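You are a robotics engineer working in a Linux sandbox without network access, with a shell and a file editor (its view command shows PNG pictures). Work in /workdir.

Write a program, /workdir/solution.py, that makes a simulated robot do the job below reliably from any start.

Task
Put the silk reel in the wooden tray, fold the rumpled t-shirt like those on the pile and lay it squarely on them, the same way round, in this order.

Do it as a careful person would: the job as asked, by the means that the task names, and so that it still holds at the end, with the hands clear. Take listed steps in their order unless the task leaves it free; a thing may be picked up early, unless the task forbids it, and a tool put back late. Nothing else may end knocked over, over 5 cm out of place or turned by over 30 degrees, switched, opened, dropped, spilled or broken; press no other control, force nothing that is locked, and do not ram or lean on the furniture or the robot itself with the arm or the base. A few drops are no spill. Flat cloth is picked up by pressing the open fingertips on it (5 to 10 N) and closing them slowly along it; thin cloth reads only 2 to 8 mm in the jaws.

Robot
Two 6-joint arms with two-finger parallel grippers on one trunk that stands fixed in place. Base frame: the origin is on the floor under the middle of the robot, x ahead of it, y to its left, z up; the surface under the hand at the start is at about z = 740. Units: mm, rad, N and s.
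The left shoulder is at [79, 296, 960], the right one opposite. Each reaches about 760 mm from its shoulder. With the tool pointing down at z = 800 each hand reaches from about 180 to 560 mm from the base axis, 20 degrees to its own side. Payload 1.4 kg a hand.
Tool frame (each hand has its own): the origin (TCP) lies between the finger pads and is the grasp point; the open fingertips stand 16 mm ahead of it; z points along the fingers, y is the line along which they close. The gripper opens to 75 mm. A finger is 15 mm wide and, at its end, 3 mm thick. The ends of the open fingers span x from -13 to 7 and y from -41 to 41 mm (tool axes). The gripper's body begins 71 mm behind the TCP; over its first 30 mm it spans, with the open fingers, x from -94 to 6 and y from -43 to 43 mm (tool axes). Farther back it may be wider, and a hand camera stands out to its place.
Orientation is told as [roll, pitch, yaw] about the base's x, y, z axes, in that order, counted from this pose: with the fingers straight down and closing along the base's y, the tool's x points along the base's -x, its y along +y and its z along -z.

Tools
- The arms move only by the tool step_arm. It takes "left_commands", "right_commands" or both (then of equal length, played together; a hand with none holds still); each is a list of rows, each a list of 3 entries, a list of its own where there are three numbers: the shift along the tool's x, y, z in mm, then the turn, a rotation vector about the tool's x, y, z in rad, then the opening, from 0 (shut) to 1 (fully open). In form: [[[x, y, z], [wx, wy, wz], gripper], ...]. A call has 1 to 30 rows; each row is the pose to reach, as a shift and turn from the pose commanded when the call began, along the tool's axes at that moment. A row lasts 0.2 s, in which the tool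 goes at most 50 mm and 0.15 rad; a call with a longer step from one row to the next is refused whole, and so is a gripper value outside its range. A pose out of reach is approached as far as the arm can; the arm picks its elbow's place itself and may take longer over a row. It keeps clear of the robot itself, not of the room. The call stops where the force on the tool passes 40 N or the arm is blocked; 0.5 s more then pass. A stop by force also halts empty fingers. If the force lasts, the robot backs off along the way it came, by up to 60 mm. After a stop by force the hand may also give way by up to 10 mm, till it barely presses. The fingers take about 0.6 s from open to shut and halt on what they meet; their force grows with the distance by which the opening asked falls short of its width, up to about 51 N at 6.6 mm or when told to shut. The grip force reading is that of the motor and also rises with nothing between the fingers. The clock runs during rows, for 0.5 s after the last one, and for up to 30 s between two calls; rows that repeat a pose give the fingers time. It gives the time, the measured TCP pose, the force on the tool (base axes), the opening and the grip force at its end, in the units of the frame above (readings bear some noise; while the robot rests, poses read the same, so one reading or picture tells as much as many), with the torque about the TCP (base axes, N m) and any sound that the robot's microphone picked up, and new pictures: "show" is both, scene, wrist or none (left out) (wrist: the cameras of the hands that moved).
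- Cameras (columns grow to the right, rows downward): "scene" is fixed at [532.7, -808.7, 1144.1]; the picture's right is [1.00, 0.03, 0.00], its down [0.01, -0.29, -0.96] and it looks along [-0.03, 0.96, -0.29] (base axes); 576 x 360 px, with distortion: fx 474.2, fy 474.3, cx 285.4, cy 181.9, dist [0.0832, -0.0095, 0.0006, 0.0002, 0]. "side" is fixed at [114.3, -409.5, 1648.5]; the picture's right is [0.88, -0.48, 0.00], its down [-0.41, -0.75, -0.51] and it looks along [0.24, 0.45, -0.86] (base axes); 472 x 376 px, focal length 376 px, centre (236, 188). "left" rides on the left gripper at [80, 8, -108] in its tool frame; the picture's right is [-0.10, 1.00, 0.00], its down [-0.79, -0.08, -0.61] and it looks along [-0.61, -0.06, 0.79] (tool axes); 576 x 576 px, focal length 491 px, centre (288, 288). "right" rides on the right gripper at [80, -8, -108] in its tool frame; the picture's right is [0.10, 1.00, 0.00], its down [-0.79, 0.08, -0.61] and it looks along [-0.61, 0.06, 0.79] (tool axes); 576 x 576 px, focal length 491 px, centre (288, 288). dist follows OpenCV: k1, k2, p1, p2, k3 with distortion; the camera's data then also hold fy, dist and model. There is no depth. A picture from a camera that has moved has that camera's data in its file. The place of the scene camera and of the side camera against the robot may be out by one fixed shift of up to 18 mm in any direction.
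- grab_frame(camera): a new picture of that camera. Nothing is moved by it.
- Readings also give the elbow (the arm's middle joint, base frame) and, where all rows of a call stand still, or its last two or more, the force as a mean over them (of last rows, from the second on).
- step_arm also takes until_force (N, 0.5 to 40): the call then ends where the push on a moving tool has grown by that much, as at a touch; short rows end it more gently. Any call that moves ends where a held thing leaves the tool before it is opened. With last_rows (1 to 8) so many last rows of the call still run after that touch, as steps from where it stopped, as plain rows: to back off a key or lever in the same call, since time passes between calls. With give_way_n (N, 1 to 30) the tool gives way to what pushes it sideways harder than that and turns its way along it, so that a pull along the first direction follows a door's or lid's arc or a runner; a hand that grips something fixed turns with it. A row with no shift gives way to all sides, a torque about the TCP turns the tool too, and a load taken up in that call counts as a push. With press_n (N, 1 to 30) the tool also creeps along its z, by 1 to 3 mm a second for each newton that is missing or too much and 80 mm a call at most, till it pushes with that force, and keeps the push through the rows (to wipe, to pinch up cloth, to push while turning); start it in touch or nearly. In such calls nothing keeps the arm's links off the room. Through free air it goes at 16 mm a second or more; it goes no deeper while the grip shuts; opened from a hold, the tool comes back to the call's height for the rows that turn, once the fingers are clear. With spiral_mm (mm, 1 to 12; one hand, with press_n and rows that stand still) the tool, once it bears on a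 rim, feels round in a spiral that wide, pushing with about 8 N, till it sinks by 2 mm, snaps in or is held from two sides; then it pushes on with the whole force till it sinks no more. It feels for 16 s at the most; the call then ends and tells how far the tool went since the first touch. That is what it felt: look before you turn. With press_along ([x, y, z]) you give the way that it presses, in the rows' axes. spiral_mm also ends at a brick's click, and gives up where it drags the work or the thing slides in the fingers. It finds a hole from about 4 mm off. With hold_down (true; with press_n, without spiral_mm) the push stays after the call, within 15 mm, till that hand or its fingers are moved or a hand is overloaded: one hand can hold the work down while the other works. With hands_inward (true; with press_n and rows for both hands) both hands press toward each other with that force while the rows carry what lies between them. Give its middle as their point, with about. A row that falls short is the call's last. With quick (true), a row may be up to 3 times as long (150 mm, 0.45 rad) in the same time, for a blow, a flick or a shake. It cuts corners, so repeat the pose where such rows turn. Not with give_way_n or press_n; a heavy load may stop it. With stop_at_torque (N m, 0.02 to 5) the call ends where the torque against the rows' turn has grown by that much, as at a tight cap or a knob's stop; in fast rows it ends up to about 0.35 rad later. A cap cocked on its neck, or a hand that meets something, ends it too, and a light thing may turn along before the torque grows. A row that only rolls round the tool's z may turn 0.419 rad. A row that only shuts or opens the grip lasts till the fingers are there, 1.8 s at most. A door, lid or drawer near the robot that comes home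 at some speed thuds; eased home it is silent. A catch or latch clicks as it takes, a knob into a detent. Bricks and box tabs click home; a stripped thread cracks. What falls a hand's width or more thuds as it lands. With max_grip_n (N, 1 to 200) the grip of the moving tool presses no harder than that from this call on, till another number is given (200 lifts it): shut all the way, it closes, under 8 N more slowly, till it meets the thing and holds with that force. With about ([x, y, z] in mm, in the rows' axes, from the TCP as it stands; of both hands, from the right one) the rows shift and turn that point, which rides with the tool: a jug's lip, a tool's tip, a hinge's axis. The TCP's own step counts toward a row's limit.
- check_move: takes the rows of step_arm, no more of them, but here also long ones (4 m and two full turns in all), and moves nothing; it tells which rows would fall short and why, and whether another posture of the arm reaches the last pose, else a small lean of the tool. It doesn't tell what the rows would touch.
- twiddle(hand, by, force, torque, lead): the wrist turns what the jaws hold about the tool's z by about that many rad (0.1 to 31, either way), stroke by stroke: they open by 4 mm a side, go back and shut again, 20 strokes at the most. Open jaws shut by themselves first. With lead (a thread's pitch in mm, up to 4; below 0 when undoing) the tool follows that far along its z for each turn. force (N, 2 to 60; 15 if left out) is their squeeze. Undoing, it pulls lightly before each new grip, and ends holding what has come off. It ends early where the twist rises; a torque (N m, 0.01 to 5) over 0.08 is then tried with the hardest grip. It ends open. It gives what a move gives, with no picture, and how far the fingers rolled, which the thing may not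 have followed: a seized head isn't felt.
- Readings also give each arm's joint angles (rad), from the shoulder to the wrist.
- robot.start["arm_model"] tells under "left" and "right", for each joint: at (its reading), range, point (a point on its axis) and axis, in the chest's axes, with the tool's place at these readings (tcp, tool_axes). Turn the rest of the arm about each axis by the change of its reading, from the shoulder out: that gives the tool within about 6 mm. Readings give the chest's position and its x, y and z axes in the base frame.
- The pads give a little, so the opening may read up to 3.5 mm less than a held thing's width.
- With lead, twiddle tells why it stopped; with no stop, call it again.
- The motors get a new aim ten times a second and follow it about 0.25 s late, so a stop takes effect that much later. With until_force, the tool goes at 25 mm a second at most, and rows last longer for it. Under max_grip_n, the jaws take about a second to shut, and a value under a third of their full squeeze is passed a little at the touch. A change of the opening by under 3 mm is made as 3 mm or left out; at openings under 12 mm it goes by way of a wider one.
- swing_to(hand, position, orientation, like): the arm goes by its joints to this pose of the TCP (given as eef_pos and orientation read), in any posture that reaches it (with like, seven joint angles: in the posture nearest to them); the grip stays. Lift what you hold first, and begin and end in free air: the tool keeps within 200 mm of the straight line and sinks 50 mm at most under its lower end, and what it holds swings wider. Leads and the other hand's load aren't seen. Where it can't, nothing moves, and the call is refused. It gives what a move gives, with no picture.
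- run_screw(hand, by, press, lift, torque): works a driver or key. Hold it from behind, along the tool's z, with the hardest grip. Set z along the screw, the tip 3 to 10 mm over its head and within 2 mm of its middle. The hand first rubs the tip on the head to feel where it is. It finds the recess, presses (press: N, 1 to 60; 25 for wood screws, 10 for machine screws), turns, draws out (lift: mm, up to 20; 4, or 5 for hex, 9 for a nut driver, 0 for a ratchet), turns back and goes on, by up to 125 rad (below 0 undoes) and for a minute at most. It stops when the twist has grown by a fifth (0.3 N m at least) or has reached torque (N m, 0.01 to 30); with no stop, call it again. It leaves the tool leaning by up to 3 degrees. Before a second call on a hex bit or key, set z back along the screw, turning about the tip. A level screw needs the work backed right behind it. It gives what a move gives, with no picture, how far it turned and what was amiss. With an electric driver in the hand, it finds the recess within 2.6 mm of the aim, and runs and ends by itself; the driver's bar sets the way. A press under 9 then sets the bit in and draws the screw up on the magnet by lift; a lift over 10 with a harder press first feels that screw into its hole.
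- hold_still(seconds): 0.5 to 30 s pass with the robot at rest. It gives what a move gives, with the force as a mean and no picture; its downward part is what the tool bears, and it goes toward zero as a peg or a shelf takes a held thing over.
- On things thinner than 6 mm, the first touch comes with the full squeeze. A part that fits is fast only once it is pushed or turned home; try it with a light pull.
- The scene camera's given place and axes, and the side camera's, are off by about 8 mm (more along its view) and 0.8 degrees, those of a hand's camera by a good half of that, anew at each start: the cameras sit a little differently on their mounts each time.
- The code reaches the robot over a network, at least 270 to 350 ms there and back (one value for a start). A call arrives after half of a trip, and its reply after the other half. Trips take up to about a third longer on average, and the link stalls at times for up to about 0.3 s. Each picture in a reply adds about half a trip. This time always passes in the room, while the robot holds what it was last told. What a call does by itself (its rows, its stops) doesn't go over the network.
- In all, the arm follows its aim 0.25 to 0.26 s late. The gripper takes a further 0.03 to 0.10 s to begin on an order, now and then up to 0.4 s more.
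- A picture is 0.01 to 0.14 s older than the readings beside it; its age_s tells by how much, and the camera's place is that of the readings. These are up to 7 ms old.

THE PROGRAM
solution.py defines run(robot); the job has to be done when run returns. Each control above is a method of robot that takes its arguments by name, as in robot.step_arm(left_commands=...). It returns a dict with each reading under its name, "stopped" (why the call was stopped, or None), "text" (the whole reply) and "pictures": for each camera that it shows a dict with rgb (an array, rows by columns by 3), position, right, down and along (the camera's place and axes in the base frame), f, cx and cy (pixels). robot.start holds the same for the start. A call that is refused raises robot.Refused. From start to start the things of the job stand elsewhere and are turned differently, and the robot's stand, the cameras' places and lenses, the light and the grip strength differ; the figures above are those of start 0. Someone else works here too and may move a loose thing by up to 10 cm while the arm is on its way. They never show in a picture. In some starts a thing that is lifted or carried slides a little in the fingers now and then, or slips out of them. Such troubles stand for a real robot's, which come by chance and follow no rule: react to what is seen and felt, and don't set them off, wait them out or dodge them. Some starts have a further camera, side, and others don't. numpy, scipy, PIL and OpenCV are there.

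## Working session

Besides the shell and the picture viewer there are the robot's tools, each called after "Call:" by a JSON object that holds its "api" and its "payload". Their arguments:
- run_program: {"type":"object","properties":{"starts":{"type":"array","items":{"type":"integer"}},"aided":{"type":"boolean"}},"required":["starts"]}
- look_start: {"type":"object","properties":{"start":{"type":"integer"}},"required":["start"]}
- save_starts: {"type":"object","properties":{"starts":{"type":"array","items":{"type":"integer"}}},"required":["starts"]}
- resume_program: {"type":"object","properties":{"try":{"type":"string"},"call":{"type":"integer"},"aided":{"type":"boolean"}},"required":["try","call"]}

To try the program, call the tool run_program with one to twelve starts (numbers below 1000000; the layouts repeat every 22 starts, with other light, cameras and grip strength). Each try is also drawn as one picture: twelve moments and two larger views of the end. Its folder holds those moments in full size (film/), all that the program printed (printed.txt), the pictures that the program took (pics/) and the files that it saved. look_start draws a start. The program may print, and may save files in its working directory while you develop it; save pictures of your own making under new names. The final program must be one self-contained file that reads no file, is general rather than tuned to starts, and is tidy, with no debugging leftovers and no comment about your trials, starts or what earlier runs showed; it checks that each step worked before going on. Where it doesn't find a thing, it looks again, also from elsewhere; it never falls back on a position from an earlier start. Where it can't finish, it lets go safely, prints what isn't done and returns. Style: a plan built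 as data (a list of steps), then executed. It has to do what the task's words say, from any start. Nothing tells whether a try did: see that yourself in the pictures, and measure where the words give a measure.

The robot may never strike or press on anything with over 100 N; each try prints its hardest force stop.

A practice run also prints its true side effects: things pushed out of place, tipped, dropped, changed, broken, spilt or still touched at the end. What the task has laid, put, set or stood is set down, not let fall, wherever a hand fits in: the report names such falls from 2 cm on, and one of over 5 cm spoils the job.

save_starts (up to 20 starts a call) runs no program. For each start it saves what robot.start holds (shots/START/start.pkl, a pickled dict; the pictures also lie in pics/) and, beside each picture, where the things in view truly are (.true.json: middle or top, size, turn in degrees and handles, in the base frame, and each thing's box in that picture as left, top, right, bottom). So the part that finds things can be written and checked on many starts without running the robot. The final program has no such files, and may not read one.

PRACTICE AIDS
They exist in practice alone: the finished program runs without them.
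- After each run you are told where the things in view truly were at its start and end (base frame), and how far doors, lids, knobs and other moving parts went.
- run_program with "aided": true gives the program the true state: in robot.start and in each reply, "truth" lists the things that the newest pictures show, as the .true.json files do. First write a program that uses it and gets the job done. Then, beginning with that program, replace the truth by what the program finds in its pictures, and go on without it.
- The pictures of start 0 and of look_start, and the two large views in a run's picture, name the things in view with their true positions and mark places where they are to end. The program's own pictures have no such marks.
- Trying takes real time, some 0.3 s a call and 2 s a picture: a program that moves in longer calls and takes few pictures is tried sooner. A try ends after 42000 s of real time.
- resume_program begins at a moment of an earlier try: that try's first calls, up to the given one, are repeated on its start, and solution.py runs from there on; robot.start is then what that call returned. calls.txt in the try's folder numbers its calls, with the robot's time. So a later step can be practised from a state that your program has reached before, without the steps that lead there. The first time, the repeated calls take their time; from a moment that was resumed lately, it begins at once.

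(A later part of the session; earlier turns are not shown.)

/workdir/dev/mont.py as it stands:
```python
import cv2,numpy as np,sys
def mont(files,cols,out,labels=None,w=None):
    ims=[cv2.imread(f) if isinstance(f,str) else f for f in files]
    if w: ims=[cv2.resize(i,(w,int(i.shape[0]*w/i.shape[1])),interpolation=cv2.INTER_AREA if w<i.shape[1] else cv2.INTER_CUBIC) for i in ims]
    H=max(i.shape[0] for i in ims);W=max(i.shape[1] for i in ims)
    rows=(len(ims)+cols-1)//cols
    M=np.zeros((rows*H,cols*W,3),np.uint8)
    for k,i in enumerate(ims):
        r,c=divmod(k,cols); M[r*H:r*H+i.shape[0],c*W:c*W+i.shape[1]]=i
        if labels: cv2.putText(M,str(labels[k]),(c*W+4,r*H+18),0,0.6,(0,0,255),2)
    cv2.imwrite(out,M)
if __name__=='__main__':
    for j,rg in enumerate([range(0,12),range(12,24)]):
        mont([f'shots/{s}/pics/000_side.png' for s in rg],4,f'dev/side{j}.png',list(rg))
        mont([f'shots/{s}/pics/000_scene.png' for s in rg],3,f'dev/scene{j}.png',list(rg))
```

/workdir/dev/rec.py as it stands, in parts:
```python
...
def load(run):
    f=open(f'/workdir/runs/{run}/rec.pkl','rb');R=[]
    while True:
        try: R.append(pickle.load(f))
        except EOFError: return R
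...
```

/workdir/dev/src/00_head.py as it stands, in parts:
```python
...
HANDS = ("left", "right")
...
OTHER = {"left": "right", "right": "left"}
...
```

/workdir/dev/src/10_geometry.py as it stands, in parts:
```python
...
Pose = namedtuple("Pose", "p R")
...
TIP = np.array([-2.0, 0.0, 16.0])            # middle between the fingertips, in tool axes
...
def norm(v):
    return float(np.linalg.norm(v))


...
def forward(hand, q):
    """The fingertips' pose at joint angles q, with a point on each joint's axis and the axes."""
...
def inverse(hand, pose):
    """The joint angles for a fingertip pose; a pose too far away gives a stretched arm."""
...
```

View /workdir/dev/t.png

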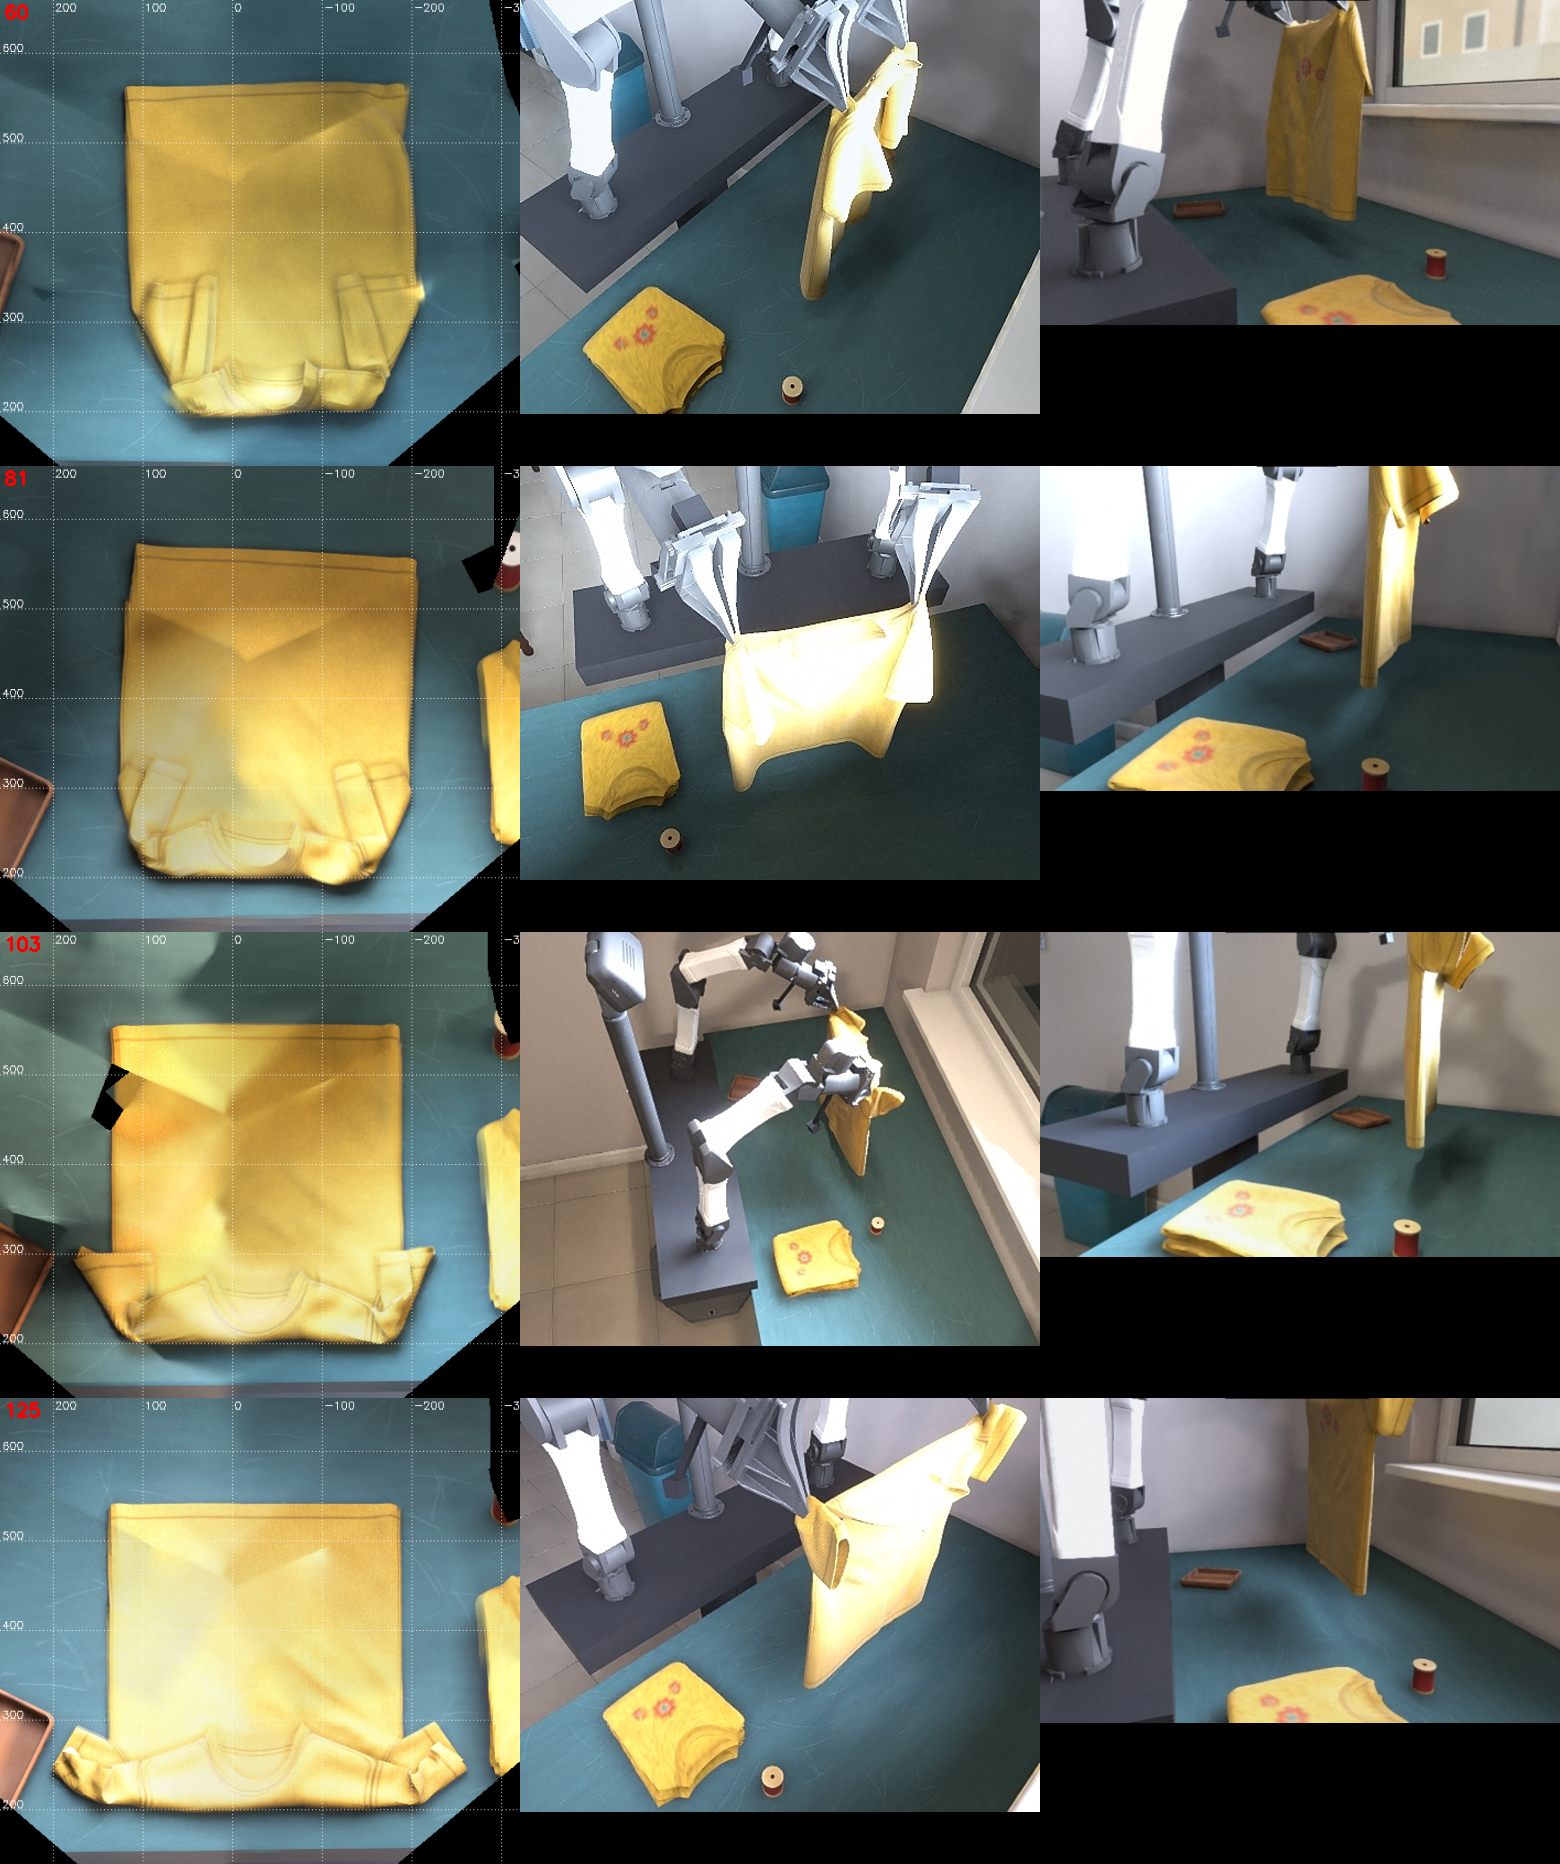

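```bash
cd /workdir/dev; cat > fitcol.py <<'E'
from rec import *
import re,collections
S=pickle.load(open('../runs/007_start0/samples.pkl','rb'))+pickle.load(open('../runs/007_start1/samples.pkl','rb'))
D=[];cnt=collections.Counter()
for tr,c,t in S:
    first=None;why='ok'
    for m in re.finditer(r'(left|right) hand would fall short: row (\d+)[^(]*\(row \d+: ([^;]*);',t):
        if first is None or int(m[2])<first: first=int(m[2]);why=m[3]
    cnt[len(tr),why,first==1]+=1
    D.append(({h:[Pose(*p) for p in v] for h,v in tr.items()},first,why))
for k,v in sorted(cnt.items()): print(k,v)
pickle.dump([({h:[tuple(p) for p in v] for h,v in tr.items()},f,w) for tr,f,w in D],open('col.pkl','wb'))
for tr,f,w in D:
    if len(tr)==1 and f and f>1 and 'body' in w:
        h=list(tr)[0];p=tr[h][f-1];q=inverse(h,p);cam=p.p+p.R@(np.array([80,8,-108])-TIP)
        if np.random.rand()<.25: print(p.p,'cam',cam,'wrist',forward(h,q)[1][4],q)
E
python3 fitcol.py
```

```text
(1, 'ok', False) 114
(1, "the arm would meet the robot's body", False) 309
(2, 'joint 4 at its end (1 is at the shoulder)', True) 4
(2, 'joint 6 at its end (1 is at the shoulder)', True) 2
(2, 'ok', False) 516
(2, 'the arm would meet the other arm', False) 306
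(2, "the arm would meet the robot's body", False) 10
(2, "the arm would meet the robot's body", True) 298
[216.96 390.5  750.  ] cam [173.49 326.1  876.99] wrist [239.95 433.56 930.59] [ 0.64  0.26  2.54  0.38 -0.02  0.44]
[216.96 139.67 750.  ] cam [187.09 232.8  862.24] wrist [223.78 123.17 936.22] [-0.82  0.25  2.51  0.25 -0.05 -0.35]
[206.09 157.87 750.  ] cam [175.36 220.53 881.51] wrist [238.42 107.52 927.25] [-0.82  0.39  2.36  0.49  0.02 -0.18]
[173.48 223.69 750.  ] cam [136.61 253.53 891.12] wrist [250.39 180.56 914.99] [-0.56  0.38  2.48  0.55 -0.01  0.05]
[227.83 333.6  905.53] cam [ 122.83  286.82 1000.14] wrist [ 216.23  327.43 1092.14] [ 0.17 -0.53  2.44  0.95  0.09  0.3 ]
[206.09 399.36 750.  ] cam [181.34 362.59 892.13] wrist [242.76 483.55 912.99] [ 0.79  0.47  2.33  0.61 -0.1   0.36]
[260.43 223.35 750.  ] cam [162.57 240.18 860.92] wrist [275.72 221.98 936.45] [-0.35  0.22  2.57  0.22  0.04  0.25]
[173.48 160.09 831.47] cam [108.26 162.23 965.28] wrist [ 239.1   166.01 1006.56] [-0.64  0.01  2.4   0.82 -0.09  0.73]
[195.22 375.95 750.  ] cam [111.57 348.53 870.06] wrist [225.97 389.24 934.05] [ 0.49  0.12  2.7   0.27 -0.   -0.09]
[249.57 385.88 750.  ] cam [167.41 323.71 857.47] wrist [256.27 391.83 936.86] [0.44 0.17 2.63 0.17 0.05 0.28]
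[216.96 388.45 750.  ] cam [163.72 309.4  864.37] wrist [227.66 407.64 935.78] [0.57 0.14 2.67 0.24 0.05 0.49]
[195.22 263.95 750.  ] cam [121.51 305.22 872.59] wrist [230.8  248.25 932.99] [-0.29  0.1   2.74  0.29 -0.   -0.12]
[238.7  307.36 849.6 ] cam [135.86 281.77 954.16] wrist [ 242.25  308.53 1036.64] [ 0.05 -0.32  2.54  0.72  0.06  0.27]
[282.17 193.13 750.  ] cam [178.58 217.78 854.05] wrist [284.97 192.69 937.05] [-0.45  0.26  2.5   0.18  0.06  0.28]
[195.22 331.16 898.58] cam [ 87.51 352.41 999.14] wrist [ 192.02  331.55 1085.63] [ 0.23 -0.62  2.5   1.03 -0.08 -0.35]
[227.83 144.92 750.  ] cam [237.23 186.29 892.7 ] wrist [224.65  50.94 911.73] [-0.99  0.57  2.15  0.67  0.17 -0.6 ]
[173.48 365.39 750.  ] cam [100.23 390.1  877.23] wrist [221.65 354.53 930.44] [ 0.33  0.1   2.76  0.32  0.02 -0.55]
[227.83 160.91 750.  ] cam [169.58 246.66 856.86] wrist [232.73 154.78 936.91] [-0.7   0.2   2.59  0.17 -0.04 -0.19]
[216.96 367.25 804.76] cam [ 94.61 388.59 886.86] wrist [184.58 370.76 988.98] [ 0.52 -0.43  2.83  0.41 -0.23 -0.59]
[162.61 263.24 750.  ] cam [105.   268.32 887.18] wrist [237.97 267.08 921.18] [-0.18  0.22  2.68  0.42 -0.04  0.23]
[184.35 212.24 750.  ] cam [125.7  252.77 880.7 ] wrist [235.27 184.93 927.93] [-0.58  0.24  2.59  0.4  -0.01  0.09]
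[216.96 139.73 750.  ] cam [178.74 216.45 871.73] wrist [236.49 108.27 933.37] [-0.83  0.34  2.4   0.38 -0.01 -0.19]
[238.7  238.81 829.56] cam [129.89 258.35 929.28] wrist [ 234.07  239.3  1016.58] [-0.34 -0.28  2.61  0.56  0.06  0.22]
[195.22 257.29 750.  ] cam [113.46 279.03 872.5 ] wrist [233.4  250.92 933.03] [-0.28  0.11  2.73  0.29  0.    0.11]
[227.83 152.41 750.  ] cam [244.2  231.19 875.26] wrist [223.11 107.83 931.63] [-0.87  0.33  2.43  0.4   0.01 -0.81]
[173.48 272.79 750.  ] cam [104.39 281.18 881.61] wrist [233.57 272.46 927.16] [-0.16  0.15  2.72  0.37 -0.02  0.15]
[206.09 324.95 826.45] cam [185.96 221.09 931.2 ] wrist [ 206.56  329.   1013.48] [ 0.2  -0.38  2.68  0.78  0.19  1.25]
[216.96 207.77 750.  ] cam [186.19 290.02 870.21] wrist [231.64 177.3  933.99] [-0.62  0.19  2.61  0.3  -0.02 -0.5 ]
[216.96 397.09 752.34] cam [155.28 320.01 863.78] wrist [226.1  410.63 938.7 ] [0.59 0.12 2.68 0.22 0.05 0.39]
[216.96 128.52 750.  ] cam [210.41 187.62 886.49] wrist [234.77  57.32 922.08] [-0.95  0.52  2.17  0.61  0.07 -0.37]
[206.09 321.38 750.  ] cam [154.55 267.96 879.05] wrist [239.   363.84 929.2 ] [ 0.34  0.17  2.67  0.35 -0.03  0.57]
[227.83 128.86 750.  ] cam [173.32 226.6  848.17] wrist [223.85 134.92 936.94] [-0.79  0.21  2.59  0.09 -0.05 -0.19]
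[173.48 261.91 750.  ] cam [133.15 291.31 890.26] wrist [249.49 223.39 916.54] [-0.38  0.32  2.57  0.5   0.02 -0.08]
[162.61 314.71 910.83] cam [ 139.21  363.25 1049.61] wrist [ 207.86  248.28 1079.76] [-0.34 -0.38  2.4   1.3   0.13 -0.62]
[206.09 174.9  750.  ] cam [137.55 234.78 867.82] wrist [229.41 157.9  934.84] [-0.7   0.21  2.58  0.28  0.    0.07]
[206.09 338.27 750.  ] cam [186.07 311.21 895.02] wrist [246.27 434.11 905.55] [ 0.62  0.44  2.45  0.56 -0.19  0.52]
[140.87 357.74 960.69] cam [  62.24  402.24 1079.01] wrist [ 168.08  345.38 1145.36] [ 0.4  -0.62  2.26  1.47 -0.05 -0.82]
[206.09 261.42 903.97] cam [ 110.03  281.3  1015.97] wrist [ 223.34  259.3  1090.24] [-0.24 -0.43  2.39  1.06  0.02  0.12]
[173.48 314.02 750.  ] cam [116.81 344.   884.36] wrist [236.51 290.18 924.52] [-0.06  0.18  2.71  0.39  0.04 -0.3 ]
[195.22 242.69 750.  ] cam [171.07 287.64 889.86] wrist [245.99 175.94 917.22] [-0.59  0.36  2.49  0.51  0.08 -0.32]
[173.48 218.57 750.  ] cam [ 99.69 230.18 878.78] wrist [226.48 215.98 929.39] [-0.47  0.16  2.69  0.35 -0.02  0.42]
[173.48 357.77 900.3 ] cam [ 60.94 411.92 981.33] wrist [ 141.81  370.57 1084.23] [ 0.71 -0.74  2.54  1.14 -0.36 -1.06]
[282.17 187.75 750.  ] cam [175.47 206.4  852.14] wrist [281.67 187.8  937.07] [-0.47  0.26  2.51  0.16  0.08  0.36]
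[151.74 234.39 750.  ] cam [108.3  239.63 892.3 ] wrist [244.04 240.3  912.61] [-0.31  0.32  2.61  0.48 -0.11  0.36]
[184.35 324.09 890.04] cam [ 108.39  331.77 1017.85] wrist [ 235.08  324.31 1070.1 ] [ 0.14 -0.32  2.4   1.11  0.01 -0.13]
[260.43 272.65 836.64] cam [136.11 276.7  918.44] wrist [ 227.43  271.6  1020.78] [-0.17 -0.4   2.68  0.47  0.08  0.18]
[173.48 381.17 750.  ] cam [139.69 375.89 894.89] wrist [269.   420.56 905.95] [ 0.52  0.48  2.38  0.64  0.05 -0.12]
[195.22 263.15 789.26] cam [133.3  293.21 921.27] wrist [252.93 243.02 966.07] [-0.29  0.06  2.57  0.62  0.01 -0.05]
[173.48 262.65 824.45] cam [136.81 280.12 967.68] wrist [266.68 239.19 984.95] [-0.29  0.11  2.42  0.92 -0.01  0.04]
[195.22 204.43 750.  ] cam [182.7  236.26 894.89] wrist [254.47 119.79 905.96] [-0.75  0.53  2.28  0.68  0.07 -0.2 ]
[216.96 381.99 750.  ] cam [210.47 310.77 880.57] wrist [215.73 439.45 928.03] [ 0.73  0.23  2.6   0.37 -0.07  0.86]
[184.35 353.31 750.  ] cam [122.25 337.41 884.37] wrist [247.05 378.05 924.51] [ 0.4   0.25  2.6   0.43  0.   -0.02]
[151.74 277.51 860.88] cam [ 97.48 342.24 983.48] wrist [ 179.45  250.19 1043.87] [-0.4  -0.53  2.62  1.04 -0.01 -0.38]
[173.48 353.11 750.  ] cam [143.03 378.69 893.47] wrist [258.85 306.9  909.92] [ 0.03  0.35  2.59  0.49  0.16 -0.51]
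[206.09 282.88 750.  ] cam [120.54 285.37 871.82] wrist [243.24 285.28 933.33] [-0.08  0.11  2.72  0.28  0.    0.14]
[184.35 286.61 750.  ] cam [144.32 317.09 890.12] wrist [259.06 246.65 916.79] [-0.26  0.32  2.56  0.49  0.05 -0.22]
[173.48 159.89 785.81] cam [133.66 161.4  929.25] wrist [269.15 175.76 945.79] [-0.54  0.31  2.38  0.7  -0.2   0.68]
[216.96 215.83 793.36] cam [219.44 260.29 935.42] wrist [228.36 124.96 956.49] [-0.8   0.27  2.37  0.73  0.17 -0.62]
[271.3  139.29 750.  ] cam [175.51 191.18 851.46] wrist [269.79 139.97 937.07] [-0.65  0.3   2.45  0.16  0.05  0.22]
[303.91 388.46 750.  ] cam [179.44 435.15 817.01] wrist [252.37 404.33 929.13] [ 0.5   0.19  2.69 -0.12 -0.36 -0.73]
[227.83 175.09 750.  ] cam [249.58 262.34 868.65] wrist [223.1  144.9  934.56] [-0.76  0.23  2.55  0.32 -0.05 -0.96]
[260.43 141.43 750.  ] cam [176.51 215.19 848.38] wrist [254.94 145.6  936.95] [-0.67  0.25  2.52  0.1   0.01  0.02]
[216.96 398.54 750.  ] cam [150.18 484.5  851.56] wrist [215.96 399.64 937.07] [ 0.57  0.1   2.71  0.29 -0.23 -1.4 ]
[206.09 390.53 750.  ] cam [127.79 340.08 866.14] wrist [226.23 406.11 935.33] [0.57 0.13 2.68 0.24 0.01 0.09]
[151.74 186.53 750.  ] cam [115.94 194.78 894.27] wrist [252.24 185.81 907.79] [-0.54  0.42  2.48  0.54 -0.17  0.5 ]
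[206.09 141.61 750.  ] cam [168.02 202.96 880.2 ] wrist [241.03  97.17 928.33] [-0.84  0.41  2.32  0.49  0.01 -0.06]
[195.22 334.91 750.  ] cam [144.63 294.67 884.12] wrist [241.89 382.58 924.77] [ 0.43  0.24  2.62  0.41 -0.05  0.37]
[249.57 157.39 750.  ] cam [278.37 211.45 885.69] wrist [224.61  90.82 923.04] [-0.9   0.41  2.35  0.47  0.14 -1.02]
[249.57 310.46 855.31] cam [134.08 330.45 947.12] wrist [ 232.02  312.28 1041.55] [ 0.07 -0.41  2.59  0.65 -0.05 -0.17]
[162.61 340.08 750.  ] cam [131.56 338.54 895.59] wrist [264.28 372.6  903.63] [ 0.34  0.44  2.48  0.6   0.01 -0.03]
[162.61 181.99 750.  ] cam [121.37 202.64 891.55] wrist [248.58 156.34 914.16] [-0.65  0.41  2.43  0.56 -0.1   0.35]
[173.48 367.27 750.  ] cam [114.93 396.57 883.71] wrist [235.31 345.3  925.19] [ 0.25  0.18  2.7   0.37  0.07 -0.59]
[238.7  123.39 779.21] cam [256.59 179.87 915.79] wrist [226.13  50.8  951.17] [-0.98  0.42  2.16  0.69  0.12 -0.75]
[216.96 375.37 750.  ] cam [206.53 320.2  887.88] wrist [220.35 452.87 920.23] [ 0.76  0.32  2.52  0.44 -0.14  0.76]
[162.61 214.66 850.38] cam [119.85 219.03 992.92] wrist [ 255.66  222.62 1012.48] [-0.38  0.    2.4   1.01 -0.13  0.44]
[173.48 270.62 750.  ] cam [149.88 290.67 895.62] wrist [270.04 224.82 903.54] [-0.34  0.46  2.46  0.61  0.04 -0.09]
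[195.22 367.71 871.08] cam [122.26 316.45 990.3 ] wrist [ 219.45  388.22 1055.44] [ 0.51 -0.31  2.45  0.94  0.01  0.2 ]
```

```bash
cd /workdir/dev; cat > fitcol2.py <<'E'
from rec import *
from scipy.optimize import minimize
D=pickle.load(open('col.pkl','rb'))
def frames(h,p):
    p=Pose(*p);q=inverse(h,p);t,pts,ax=forward(h,q);return np.r_[t.p-t.R@TIP,t.R.ravel(),pts[1:5].ravel()]
A=[];ya=[];B=[];yb=[]
for tr,f,w in D:
    if f==1: continue
    if len(tr)==2 and w in('ok','the arm would meet the other arm'):
        rows=[(23,0)] if f is None else [(f-2,0),(f-1,1)]
        for i,y in rows: A.append([frames(h,tr[h][i]) for h in HANDS]);ya.append(y)
    if len(tr)==1:
        h=list(tr)[0]
        for i,y in ([(23,0)] if f is None else [(f-2,0),(f-1,1)]): B.append(frames(h,tr[h][i]));yb.append(y)
A,B,ya,yb=map(np.array,(A,B,ya,yb))
# tool spheres (x,y,z,r), mirrored in y where y>0
T0=np.array([[-5,12,0,20],[-30,15,-45,35],[-44,45,-85,35],[-44,0,-120,45],[-44,0,-170,45],[80,0,-108,30],[30,0,-120,15]],float)
def spheres(F,x):
    T=x[:28].reshape(7,4);T=np.vstack([T,T[:3]*[1,-1,1,1]]);R=F[:,3:12].reshape(-1,3,3);J=F[:,12:].reshape(-1,4,3)
    P=F[:,None,:3]+np.einsum('nij,kj->nki',R,T[:,:3])
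    L=[J[:,2]]+[J[:,1]+(J[:,2]-J[:,1])*s for s in(0,.2,.4,.6,.8)]+[J[:,0]+(J[:,1]-J[:,0])*s for s in (0,.2,.4,.6,.8)]
    return np.concatenate([P,np.stack(L,1)],1),np.r_[T[:,3],x[28],[x[29]]*5,[x[30]]*5]
def gapA(x):
    (a,r),(b,_)=spheres(A[:,0],x),spheres(A[:,1],x)
    return (np.linalg.norm(a[:,:,None]-b[:,None],axis=3)-r[:,None]-r).min((1,2))
def gapB(x):
    a,r=spheres(B,x);t=a[:,:10]
    box=np.hypot(np.maximum(t[...,0]-x[31],0),np.maximum(np.maximum(t[...,2]-x[32],x[33]-t[...,2]),0))-r[:10]
    own=(np.linalg.norm(t[:,:,None]-a[:,None,16:],axis=3)-r[:10,None]-x[34]).min(2)
    return np.minimum(box,own).min(1)
x0=np.r_[T0.ravel(),45,40,40,160,870,820,40]
def res(x):
    g=np.r_[gapA(x),gapB(x)];y=np.r_[ya,yb]
    return np.r_[np.where(y==1,np.maximum(g+2,0),np.minimum(g-2,0)),(x-x0)*.3]
x=least_squares(res,x0,loss='soft_l1',f_scale=4,diff_step=1e-3,max_nfev=60).x
print(x[:28].reshape(7,4).round(),x[28:].round())
for n,g,y in(('arms',gapA(x),ya),('body',gapB(x),yb)):
    print(n,'colliding gap pct',np.percentile(g[y==1],[5,50,90,95,99,100]),'free',np.percentile(g[y==0],[0,1,5,10,50]))
E
python3 fitcol2.py
```

```text
[[ -13.   40.  -13.    9.]
 [ -72.   44.  -29.   14.]
 [-105.   95. -114.   14.]
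 [ -99.   -6. -153.   18.]
 [ -19.    1. -226.   17.]
 [  74.   13. -127.    9.]
 [  16.  -18. -119.   17.]] [ 12.  12.  54. 180. 870. 820.  61.]
arms colliding gap pct [-15.16   4.76  29.57  39.66  52.72  71.41] free [-52.41 -24.62 -10.3   -6.59  10.77]
body colliding gap pct [-13.68  -1.71   4.29   7.86  18.28  26.21] free [-19.04 -13.68  -9.41  -3.64   4.5 ]
```

```bash
cd /workdir/dev; python3 -c "
from mont import mont;import cv2,glob
F=[cv2.imread(f) for f in ['../runs/007_start15/s_013_hang_side.jpg','../runs/007_start81/s_013_hang_side.jpg']+glob.glob('../runs/007_start15/film/05*')+glob.glob('../runs/007_start15/film/00*')+glob.glob('../runs/007_start16/film/05*')+glob.glob('../runs/007_start16/s*down*')]
mont(F,2,'t.png',w=760)"
```

```text
(no output)
```

View /workdir/dev/t.png

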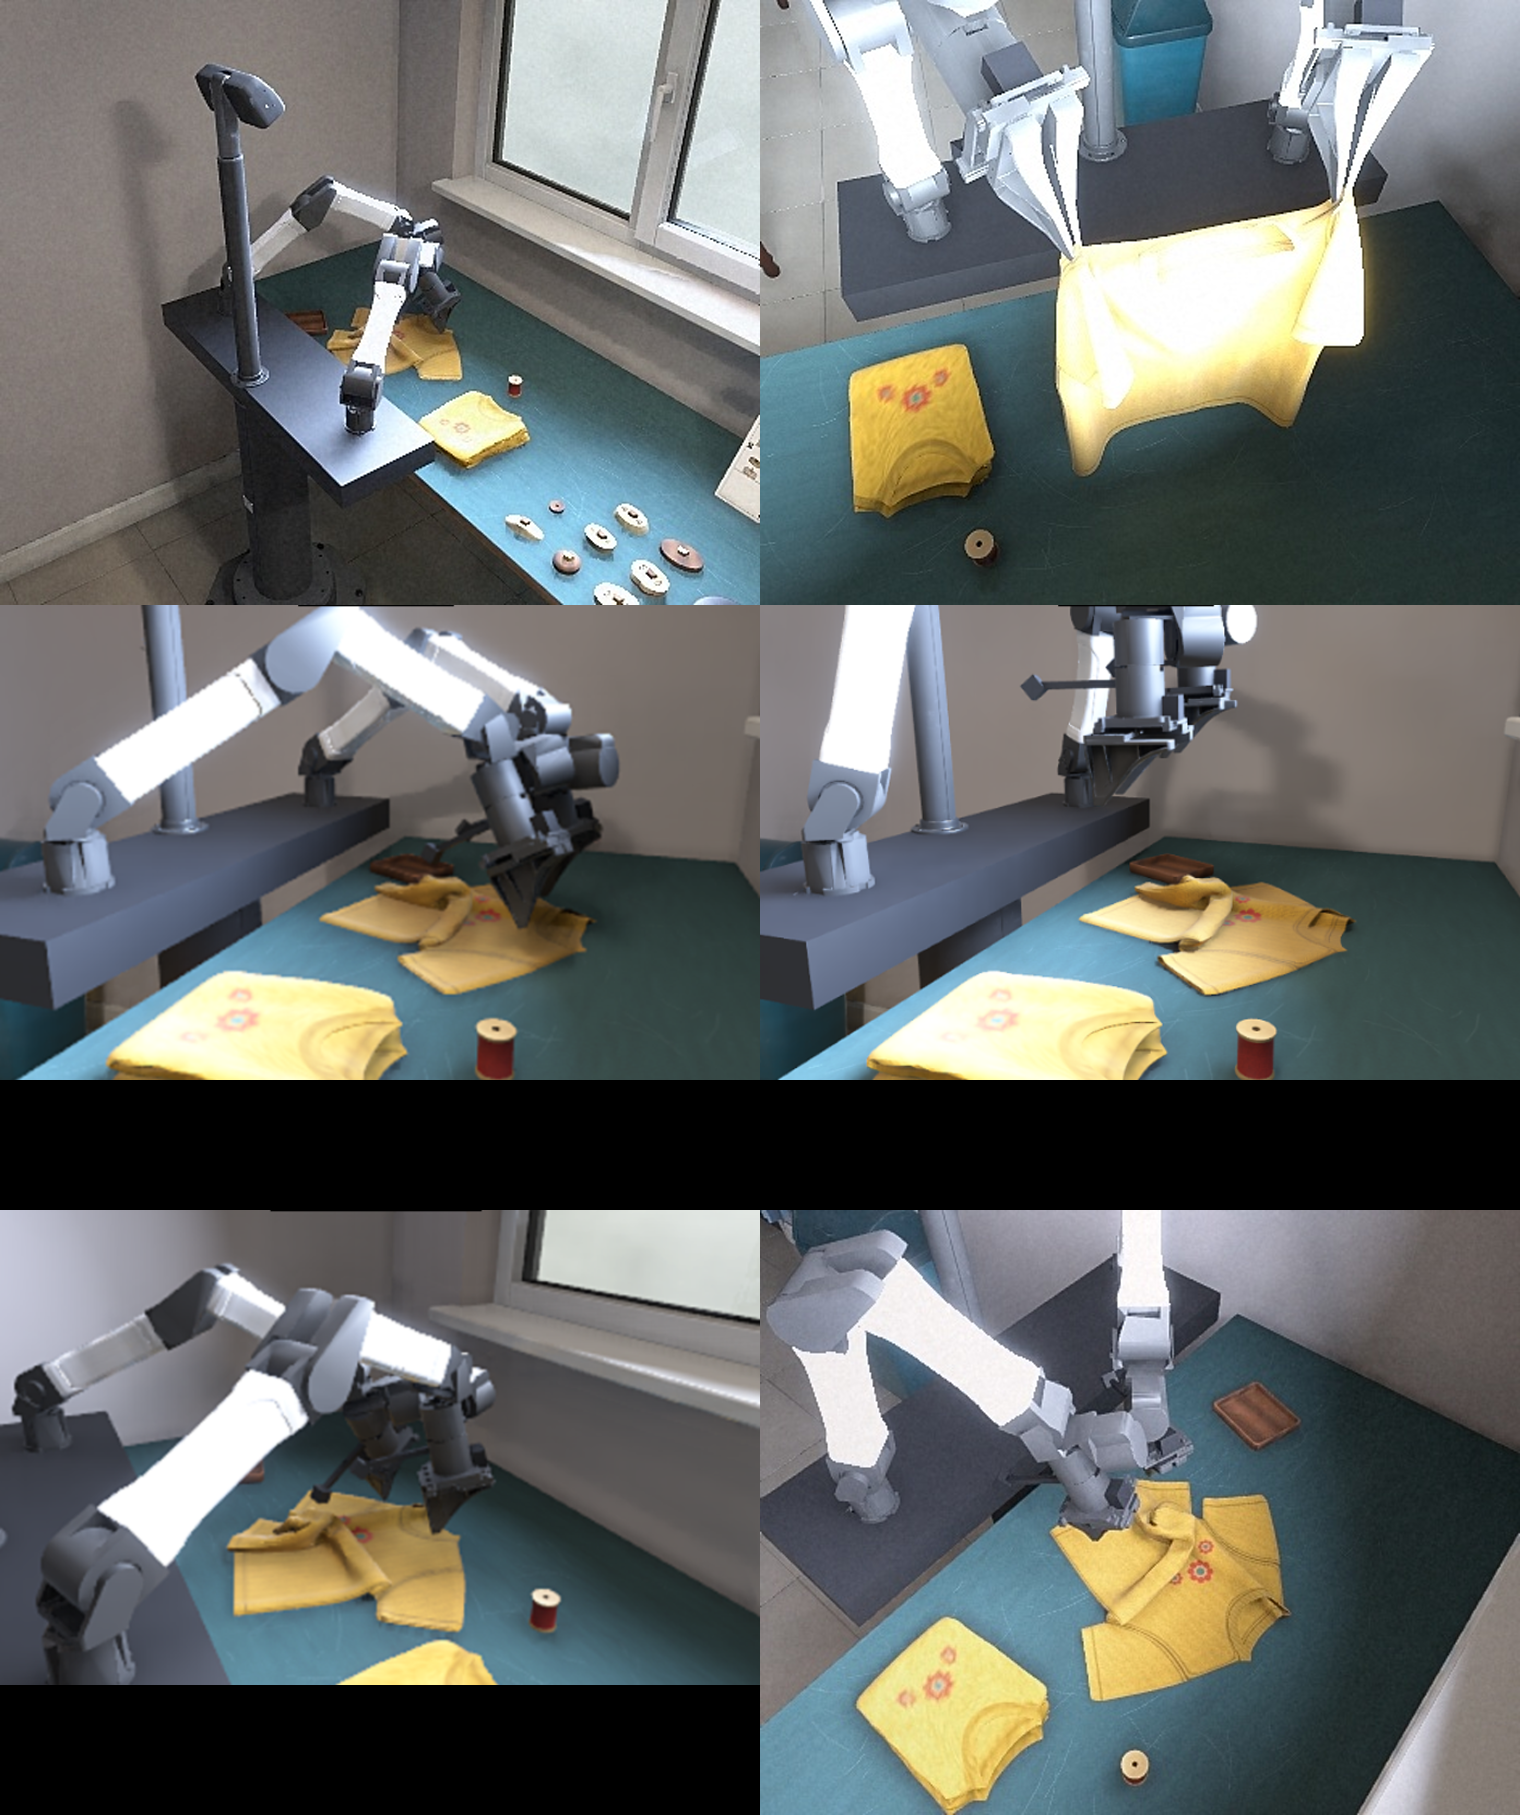

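```bash
cd /workdir/dev; cat > fitcol2.py <<'E'
from rec import *
D=pickle.load(open('col.pkl','rb'))
def frames(h,p):
    p=Pose(*p);q=inverse(h,p);t,pts,ax=forward(h,q);return np.r_[t.p-t.R@TIP,t.R.ravel(),pts[1:5].ravel(),ax[4]]
A=[];ya=[];B=[];yb=[]
for tr,f,w in D:
    if f==1: continue
    if len(tr)==2 and w in('ok','the arm would meet the other arm'):
        rows=[(23,0)] if f is None else [(f-2,0),(f-1,1)]
        for i,y in rows: A.append([frames(h,tr[h][i]) for h in HANDS]);ya.append(y)
    if len(tr)==1:
        h=list(tr)[0]
        for i,y in ([(23,0)] if f is None else [(f-2,0),(f-1,1)]): B.append(frames(h,tr[h][i]));yb.append(y)
A,B,ya,yb=map(np.array,(A,B,ya,yb))
T0=np.array([[-5,20,0,15],[-10,35,-78,20],[-75,35,-78,25],[-44,0,-110,40],[-44,0,-166,40],[80,0,-108,20],[20,0,-112,10]],float)
def spheres(F,x):
    T=x[:28].reshape(7,4).copy();T[3:,1]=0;T=np.vstack([T,T[:3]*[1,-1,1,1]]);R=F[:,3:12].reshape(-1,3,3);J=F[:,12:24].reshape(-1,4,3);ax=F[:,24:]
    P=F[:,None,:3]+np.einsum('nij,kj->nki',R,T[:,:3])
    L=[J[:,3]+ax*x[35],J[:,3]+ax*x[37],J[:,2]]+[J[:,1]+(J[:,2]-J[:,1])*s for s in(0,.2,.4,.6,.8)]+[J[:,0]+(J[:,1]-J[:,0])*s for s in (0,.2,.4,.6,.8)]
    return np.concatenate([P,np.stack(L,1)],1),np.r_[T[:,3],x[36],x[38],x[28],[x[29]]*5,[x[30]]*5]
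def gapA(x,who=False):
    (a,r),(b,_)=spheres(A[:,0],x),spheres(A[:,1],x)
    g=np.linalg.norm(a[:,:,None]-b[:,None],axis=3)-r[:,None]-r
    return np.sort(np.unravel_index(g.reshape(len(g),-1).argmin(1),g.shape[1:]),0).T if who else g.min((1,2))
def gapB(x):
    a,r=spheres(B,x);t=a[:,:12]
    box=np.hypot(np.maximum(t[...,0]-x[31],0),np.maximum(np.maximum(t[...,2]-x[32],x[33]-t[...,2]),0))-r[:12]
    own=(np.linalg.norm(t[:,:,None]-a[:,None,18:],axis=3)-r[:12,None]-x[34]).min(2)
    return np.minimum(box,own).min(1)
x0=np.r_[T0.ravel(),45,40,40,170,870,820,40,50,40,90,40]
def res(x):
    g=np.r_[gapA(x),gapB(x)];y=np.r_[ya,yb]
    return np.r_[np.where(y==1,np.maximum(g+2,0),np.minimum(g-2,0)),(x-x0)*.3]
x=least_squares(res,x0,loss='soft_l1',f_scale=4,diff_step=1e-3,max_nfev=60).x
print(x[:28].reshape(7,4).round(),x[28:].round())
for n,g,y in(('arms',gapA(x),ya),('body',gapB(x),yb)):
    print(n,'colliding gap pct',np.percentile(g[y==1],[5,50,90,95,99,100]),'free',np.percentile(g[y==0],[0,1,5,10,50]))
import collections;print(collections.Counter(map(tuple,gapA(x,True)[ya==1].tolist())).most_common(25))
E
python3 fitcol2.py
```

```text
[[  -9.   54.  -19.   11.]
 [ -12.   75. -131.    8.]
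 [-116.   67.  -37.   13.]
 [ -43.   -0. -119.    5.]
 [ -49.   -0. -160.   12.]
 [  77.   -0. -132.   13.]
 [  28.    0. -116.   10.]] [ 20.   9.  30. 164. 873. 789.  55. 246.  12. 115.  23.]
arms colliding gap pct [-17.03   2.33  24.59  32.25  44.68  53.25] free [-33.64 -19.67 -10.65  -5.77  10.76]
body colliding gap pct [-13.22  -3.01   0.82   2.38   6.98  19.67] free [-14.27 -13.22  -7.54  -0.8    5.06]
[((11, 11), 43), ((11, 12), 24), ((4, 11), 16), ((2, 12), 14), ((2, 4), 12), ((9, 12), 12), ((11, 16), 10), ((4, 9), 7), ((6, 9), 7), ((11, 15), 7), ((11, 22), 7), ((0, 5), 7), ((9, 11), 6), ((11, 14), 6), ((2, 3), 6), ((2, 6), 5), ((7, 9), 5), ((2, 7), 5), ((9, 9), 5), ((0, 0), 5), ((2, 11), 5), ((1, 8), 4), ((11, 17), 4), ((0, 6), 4), ((1, 2), 4)]
```

```bash
cd /workdir/dev; cat > fitcol3.py <<'E'
from rec import *
import re
src=open('fitcol2.py').read();exec(src[src.index('def frames'):src.index('A=[]')]);exec(src[src.index('T0='):src.index('def gapA')])
x=np.r_[T0.ravel(),45,40,40,170,870,820,40,50,40,90,40]
def gap(hp,op,h):
    (a,r),(b,_)=spheres(frames(h,hp)[None],x),spheres(frames(OTHER[h],op)[None],x)
    return (np.linalg.norm(a[:,:,None]-b[:,None],axis=3)-r[:,None]-r).min()
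S=pickle.load(open('../runs/007_start0/samples.pkl','rb'))+pickle.load(open('../runs/007_start1/samples.pkl','rb'))
G={h:[] for h in HANDS};n=0
for tr,c,t in S:
    for m in re.finditer(r'(left|right) hand would fall short: row (\d+)[^(]*\(row \d+: ([^;]*);',t):
        h,i=m[1],int(m[2])-1
        if 'other' in m[3] and i>0:
            o=OTHER[h];G[h].append([gap(tr[h][i],p,h) for p in (c[o],tr[o][i],tr[o][-1])])
            if n<6: print(t);n+=1
for h in HANDS: print(h,len(G[h]));print(np.percentile(G[h],[2,10,25,50,75,90,98],axis=0).T)
E
python3 fitcol3.py
```

```text
left hand would fall short: row 16, 17, 18 (row 16: the arm would meet the other arm; short by 8.0 mm and 0.0 rad; another posture of the arm reaches the last pose)
right hand would fall short: row 17, 18 (row 17: the arm would meet the other arm; short by 11.0 mm and 0.0 rad; another posture of the arm reaches the last pose)
left hand would fall short: row 16, 17, 18 (row 16: the arm would meet the other arm; short by 8.0 mm and 0.0 rad; another posture of the arm reaches the last pose)
right hand would fall short: row 17, 18 (row 17: the arm would meet the other arm; short by 11.0 mm and 0.0 rad; another posture of the arm reaches the last pose)
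left hand would fall short: row 13, 14 (row 13: the arm would meet the other arm; short by 12.0 mm and 0.0 rad; another posture of the arm reaches the last pose)
right hand would fall short: row 13, 14 (row 13: the arm would meet the other arm; short by 10.0 mm and 0.0 rad; another posture of the arm reaches the last pose)
left hand would fall short: row 13, 14 (row 13: the arm would meet the other arm; short by 12.0 mm and 0.0 rad; another posture of the arm reaches the last pose)
right hand would fall short: row 13, 14 (row 13: the arm would meet the other arm; short by 10.0 mm and 0.0 rad; another posture of the arm reaches the last pose)
left hand would fall short: row 24 (row 24: the arm would meet the other arm; short by 4.0 mm and 0.0 rad; another posture of the arm reaches the last pose)
left hand would fall short: row 1, 2, 3, 4, 5, 6, 7, 8, 9, 10, 11, 12, 13, 14, 15, 16, 17, 18, 19, 20 (row 1: the arm would meet the robot's body; short by 68.0 mm and 0.314 rad; no clear posture reaches the last pose from here)
right hand would fall short: row 19, 20 (row 19: the arm would meet the other arm; short by 9.0 mm and 0.0 rad; another posture of the arm reaches the last pose)
left 304
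[[ 67.03 162.17 226.25 279.11 349.53 393.49 437.76]
 [-58.78 -41.97 -32.8  -23.33 -11.14   2.97  14.84]
 [-68.61 -60.96 -50.78 -36.98 -21.13  -7.57   9.2 ]]
right 302
[[  4.06  48.95  90.63 167.79 231.31 276.92 315.94]
 [-58.74 -50.62 -42.11 -28.84 -15.14  -3.41   7.66]
 [-69.76 -61.4  -52.3  -39.51 -23.2   -8.07   2.81]]
```

```bash
cd /workdir/dev; sed -i 's/^T0=.*/T0=np.array([[-5,25,0,10],[-5,35,-78,12],[-80,35,-78,14],[-44,0,-110,30],[-44,0,-166,30],[80,0,-108,12],[20,0,-112,6]],float)/; s/^x0=.*/x0=np.r_[T0.ravel(),32,25,30,170,870,820,40,55,32,100,30]/; s/(x-x0)\*.3\]/(x-x0)*.6]/; s/loss=.soft_l1.,f_scale=4,/loss="soft_l1",f_scale=10,/' fitcol2.py; python3 fitcol2.py; cat >> fitcol2.py <<'E'
g=gapA(x);w=gapA(x,True)
for i in np.argsort(-g*ya)[:14]:
    a=A[i];print(round(g[i]),w[i],[ (a[k,:3].round(),inverse(h,Pose(a[k,:3]+a[k,3:12].reshape(3,3)@TIP,a[k,3:12].reshape(3,3)))) for k,h in enumerate(HANDS)])
E
python3 fitcol2.py | tail -14 | sed 's/array//g'
```

```text
[[  -3.   32.    0.    9.]
 [   8.   54.  -64.    7.]
 [-111.   55.  -53.   16.]
 [ -49.    0. -140.   10.]
 [   2.    0. -178.    7.]
 [  84.   -0. -130.   11.]
 [  31.    0. -112.   11.]] [ 23.  13.  32. 160. 870. 814.  51.  63.  12. 122.  19.]
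arms colliding gap pct [-15.37   1.83  24.56  34.52  45.05  55.53] free [-41.72 -21.48 -12.16  -7.13   9.72]
body colliding gap pct [-11.71  -4.21   1.5    3.13   8.07  11.24] free [-15.62  -8.49  -3.92  -0.76   6.71]
[((11, 12), 26), ((2, 3), 19), ((11, 11), 18), ((10, 11), 18), ((2, 12), 12), ((9, 12), 11), ((2, 10), 10), ((11, 16), 9), ((3, 9), 7), ((9, 11), 7), ((4, 11), 7), ((3, 11), 7), ((11, 15), 7), ((11, 22), 7), ((2, 16), 6), ((0, 7), 6), ((6, 9), 6), ((2, 2), 6), ((9, 10), 6), ((11, 17), 5), ((2, 8), 5), ((11, 14), 5), ((2, 9), 5), ((4, 9), 5), ((2, 6), 4)]
56 [12 14] [(([422.,  36., 761.]), ([-0.64,  1.09,  1.05,  1.  ,  0.  , -0.06])), (([257.,  18., 781.]), ([1.09, 0.73, 1.65, 0.76, 0.  , 0.63]))]
51 [14 17] [(([ 346., -202.,  758.]), ([-1.05,  1.13,  1.03,  0.46, -0.05, -0.08])), (([441., -35., 789.]), ([0.67, 1.07, 0.98, 1.1 , 0.  , 0.71]))]
50 [11 22] [(([460.,  11., 779.]), ([-0.71,  1.07,  1.  ,  1.07, -0.  , -1.47])), (([262., 116., 777.]), ([ 1.14,  0.72,  1.7 ,  0.3 , -0.13, -0.28]))]
45 [14 17] [(([ 271., -120.,  766.]), ([-1.09,  1.2 ,  0.81,  1.13,  0.  ,  0.13])), (([451.,  -4., 765.]), ([0.65, 1.  , 1.18, 0.75, 0.14, 0.6 ]))]
43 [11 15] [(([612., -40., 759.]), ([-0.47,  1.28,  0.87,  0.2 , -0.44, -0.4 ])), (([291.,  11., 766.]), ([ 0.94,  0.85,  1.5 ,  0.81, -0.  ,  0.08]))]
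42 [ 9 14] [(([ 285.,  -65., 1035.]), ([-1.33,  0.27,  1.57,  0.82,  1.12,  1.05])), (([ 649., -124.,  973.]), ([ 0.45,  0.83,  0.99,  0.42, -0.77, -0.5 ]))]
42 [12 14] [(([301., -95., 825.]), ([-1.1 ,  0.85,  1.22,  1.06, -0.05, -1.52])), (([494., -58., 823.]), ([0.5 , 0.92, 1.1 , 0.9 , 0.19, 0.7 ]))]
41 [15 17] [(([ 312., -144.,  760.]), ([-1.07,  1.08,  1.06,  0.81,  0.26,  0.93])), (([470.,   6., 777.]), ([ 0.7 ,  0.96,  1.24,  0.67, -0.39, -0.92]))]
39 [12 15] [(([218.,  51., 766.]), ([-0.91,  0.53,  2.09,  0.53,  0.  ,  0.67])), (([477., 208., 760.]), ([0.85, 1.31, 0.79, 0.25, 0.15, 0.15]))]
39 [12 14] [(([477.,  -8., 796.]), ([-0.66,  0.98,  1.11,  0.75,  0.21,  0.58])), (([271.,  65., 783.]), ([ 1.1 ,  0.91,  1.31,  0.92, -0.  ,  0.51]))]
38 [12 14] [(([558.,   5., 768.]), ([-0.6 ,  1.04,  1.21,  0.28,  0.33,  0.44])), (([299.,  97., 761.]), ([ 1.08,  1.16,  0.91,  1.09, -0.01,  0.55]))]
37 [ 2 15] [(([ 514.,  144., 1110.]), ([-0.2 ,  0.36,  1.05,  0.97, -0.49, -0.46])), (([ 272.,  144., 1104.]), ([ 1.42,  0.53,  1.02,  0.97, -1.23, -0.92]))]
37 [ 9 14] [(([ 224.,  -80., 1018.]), ([-1.22,  0.21,  1.5 ,  0.9 ,  0.25,  0.39])), (([ 580.,   -3., 1039.]), ([ 0.58,  0.56,  1.23,  0.28, -0.26, -0.14]))]
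37 [11 22] [(([536.,  48., 759.]), ([-0.53,  1.11,  1.02,  0.71,  0.32,  0.8 ])), (([271., 120., 787.]), ([ 1.12,  0.78,  1.53,  0.48, -0.13, -0.34]))]
```

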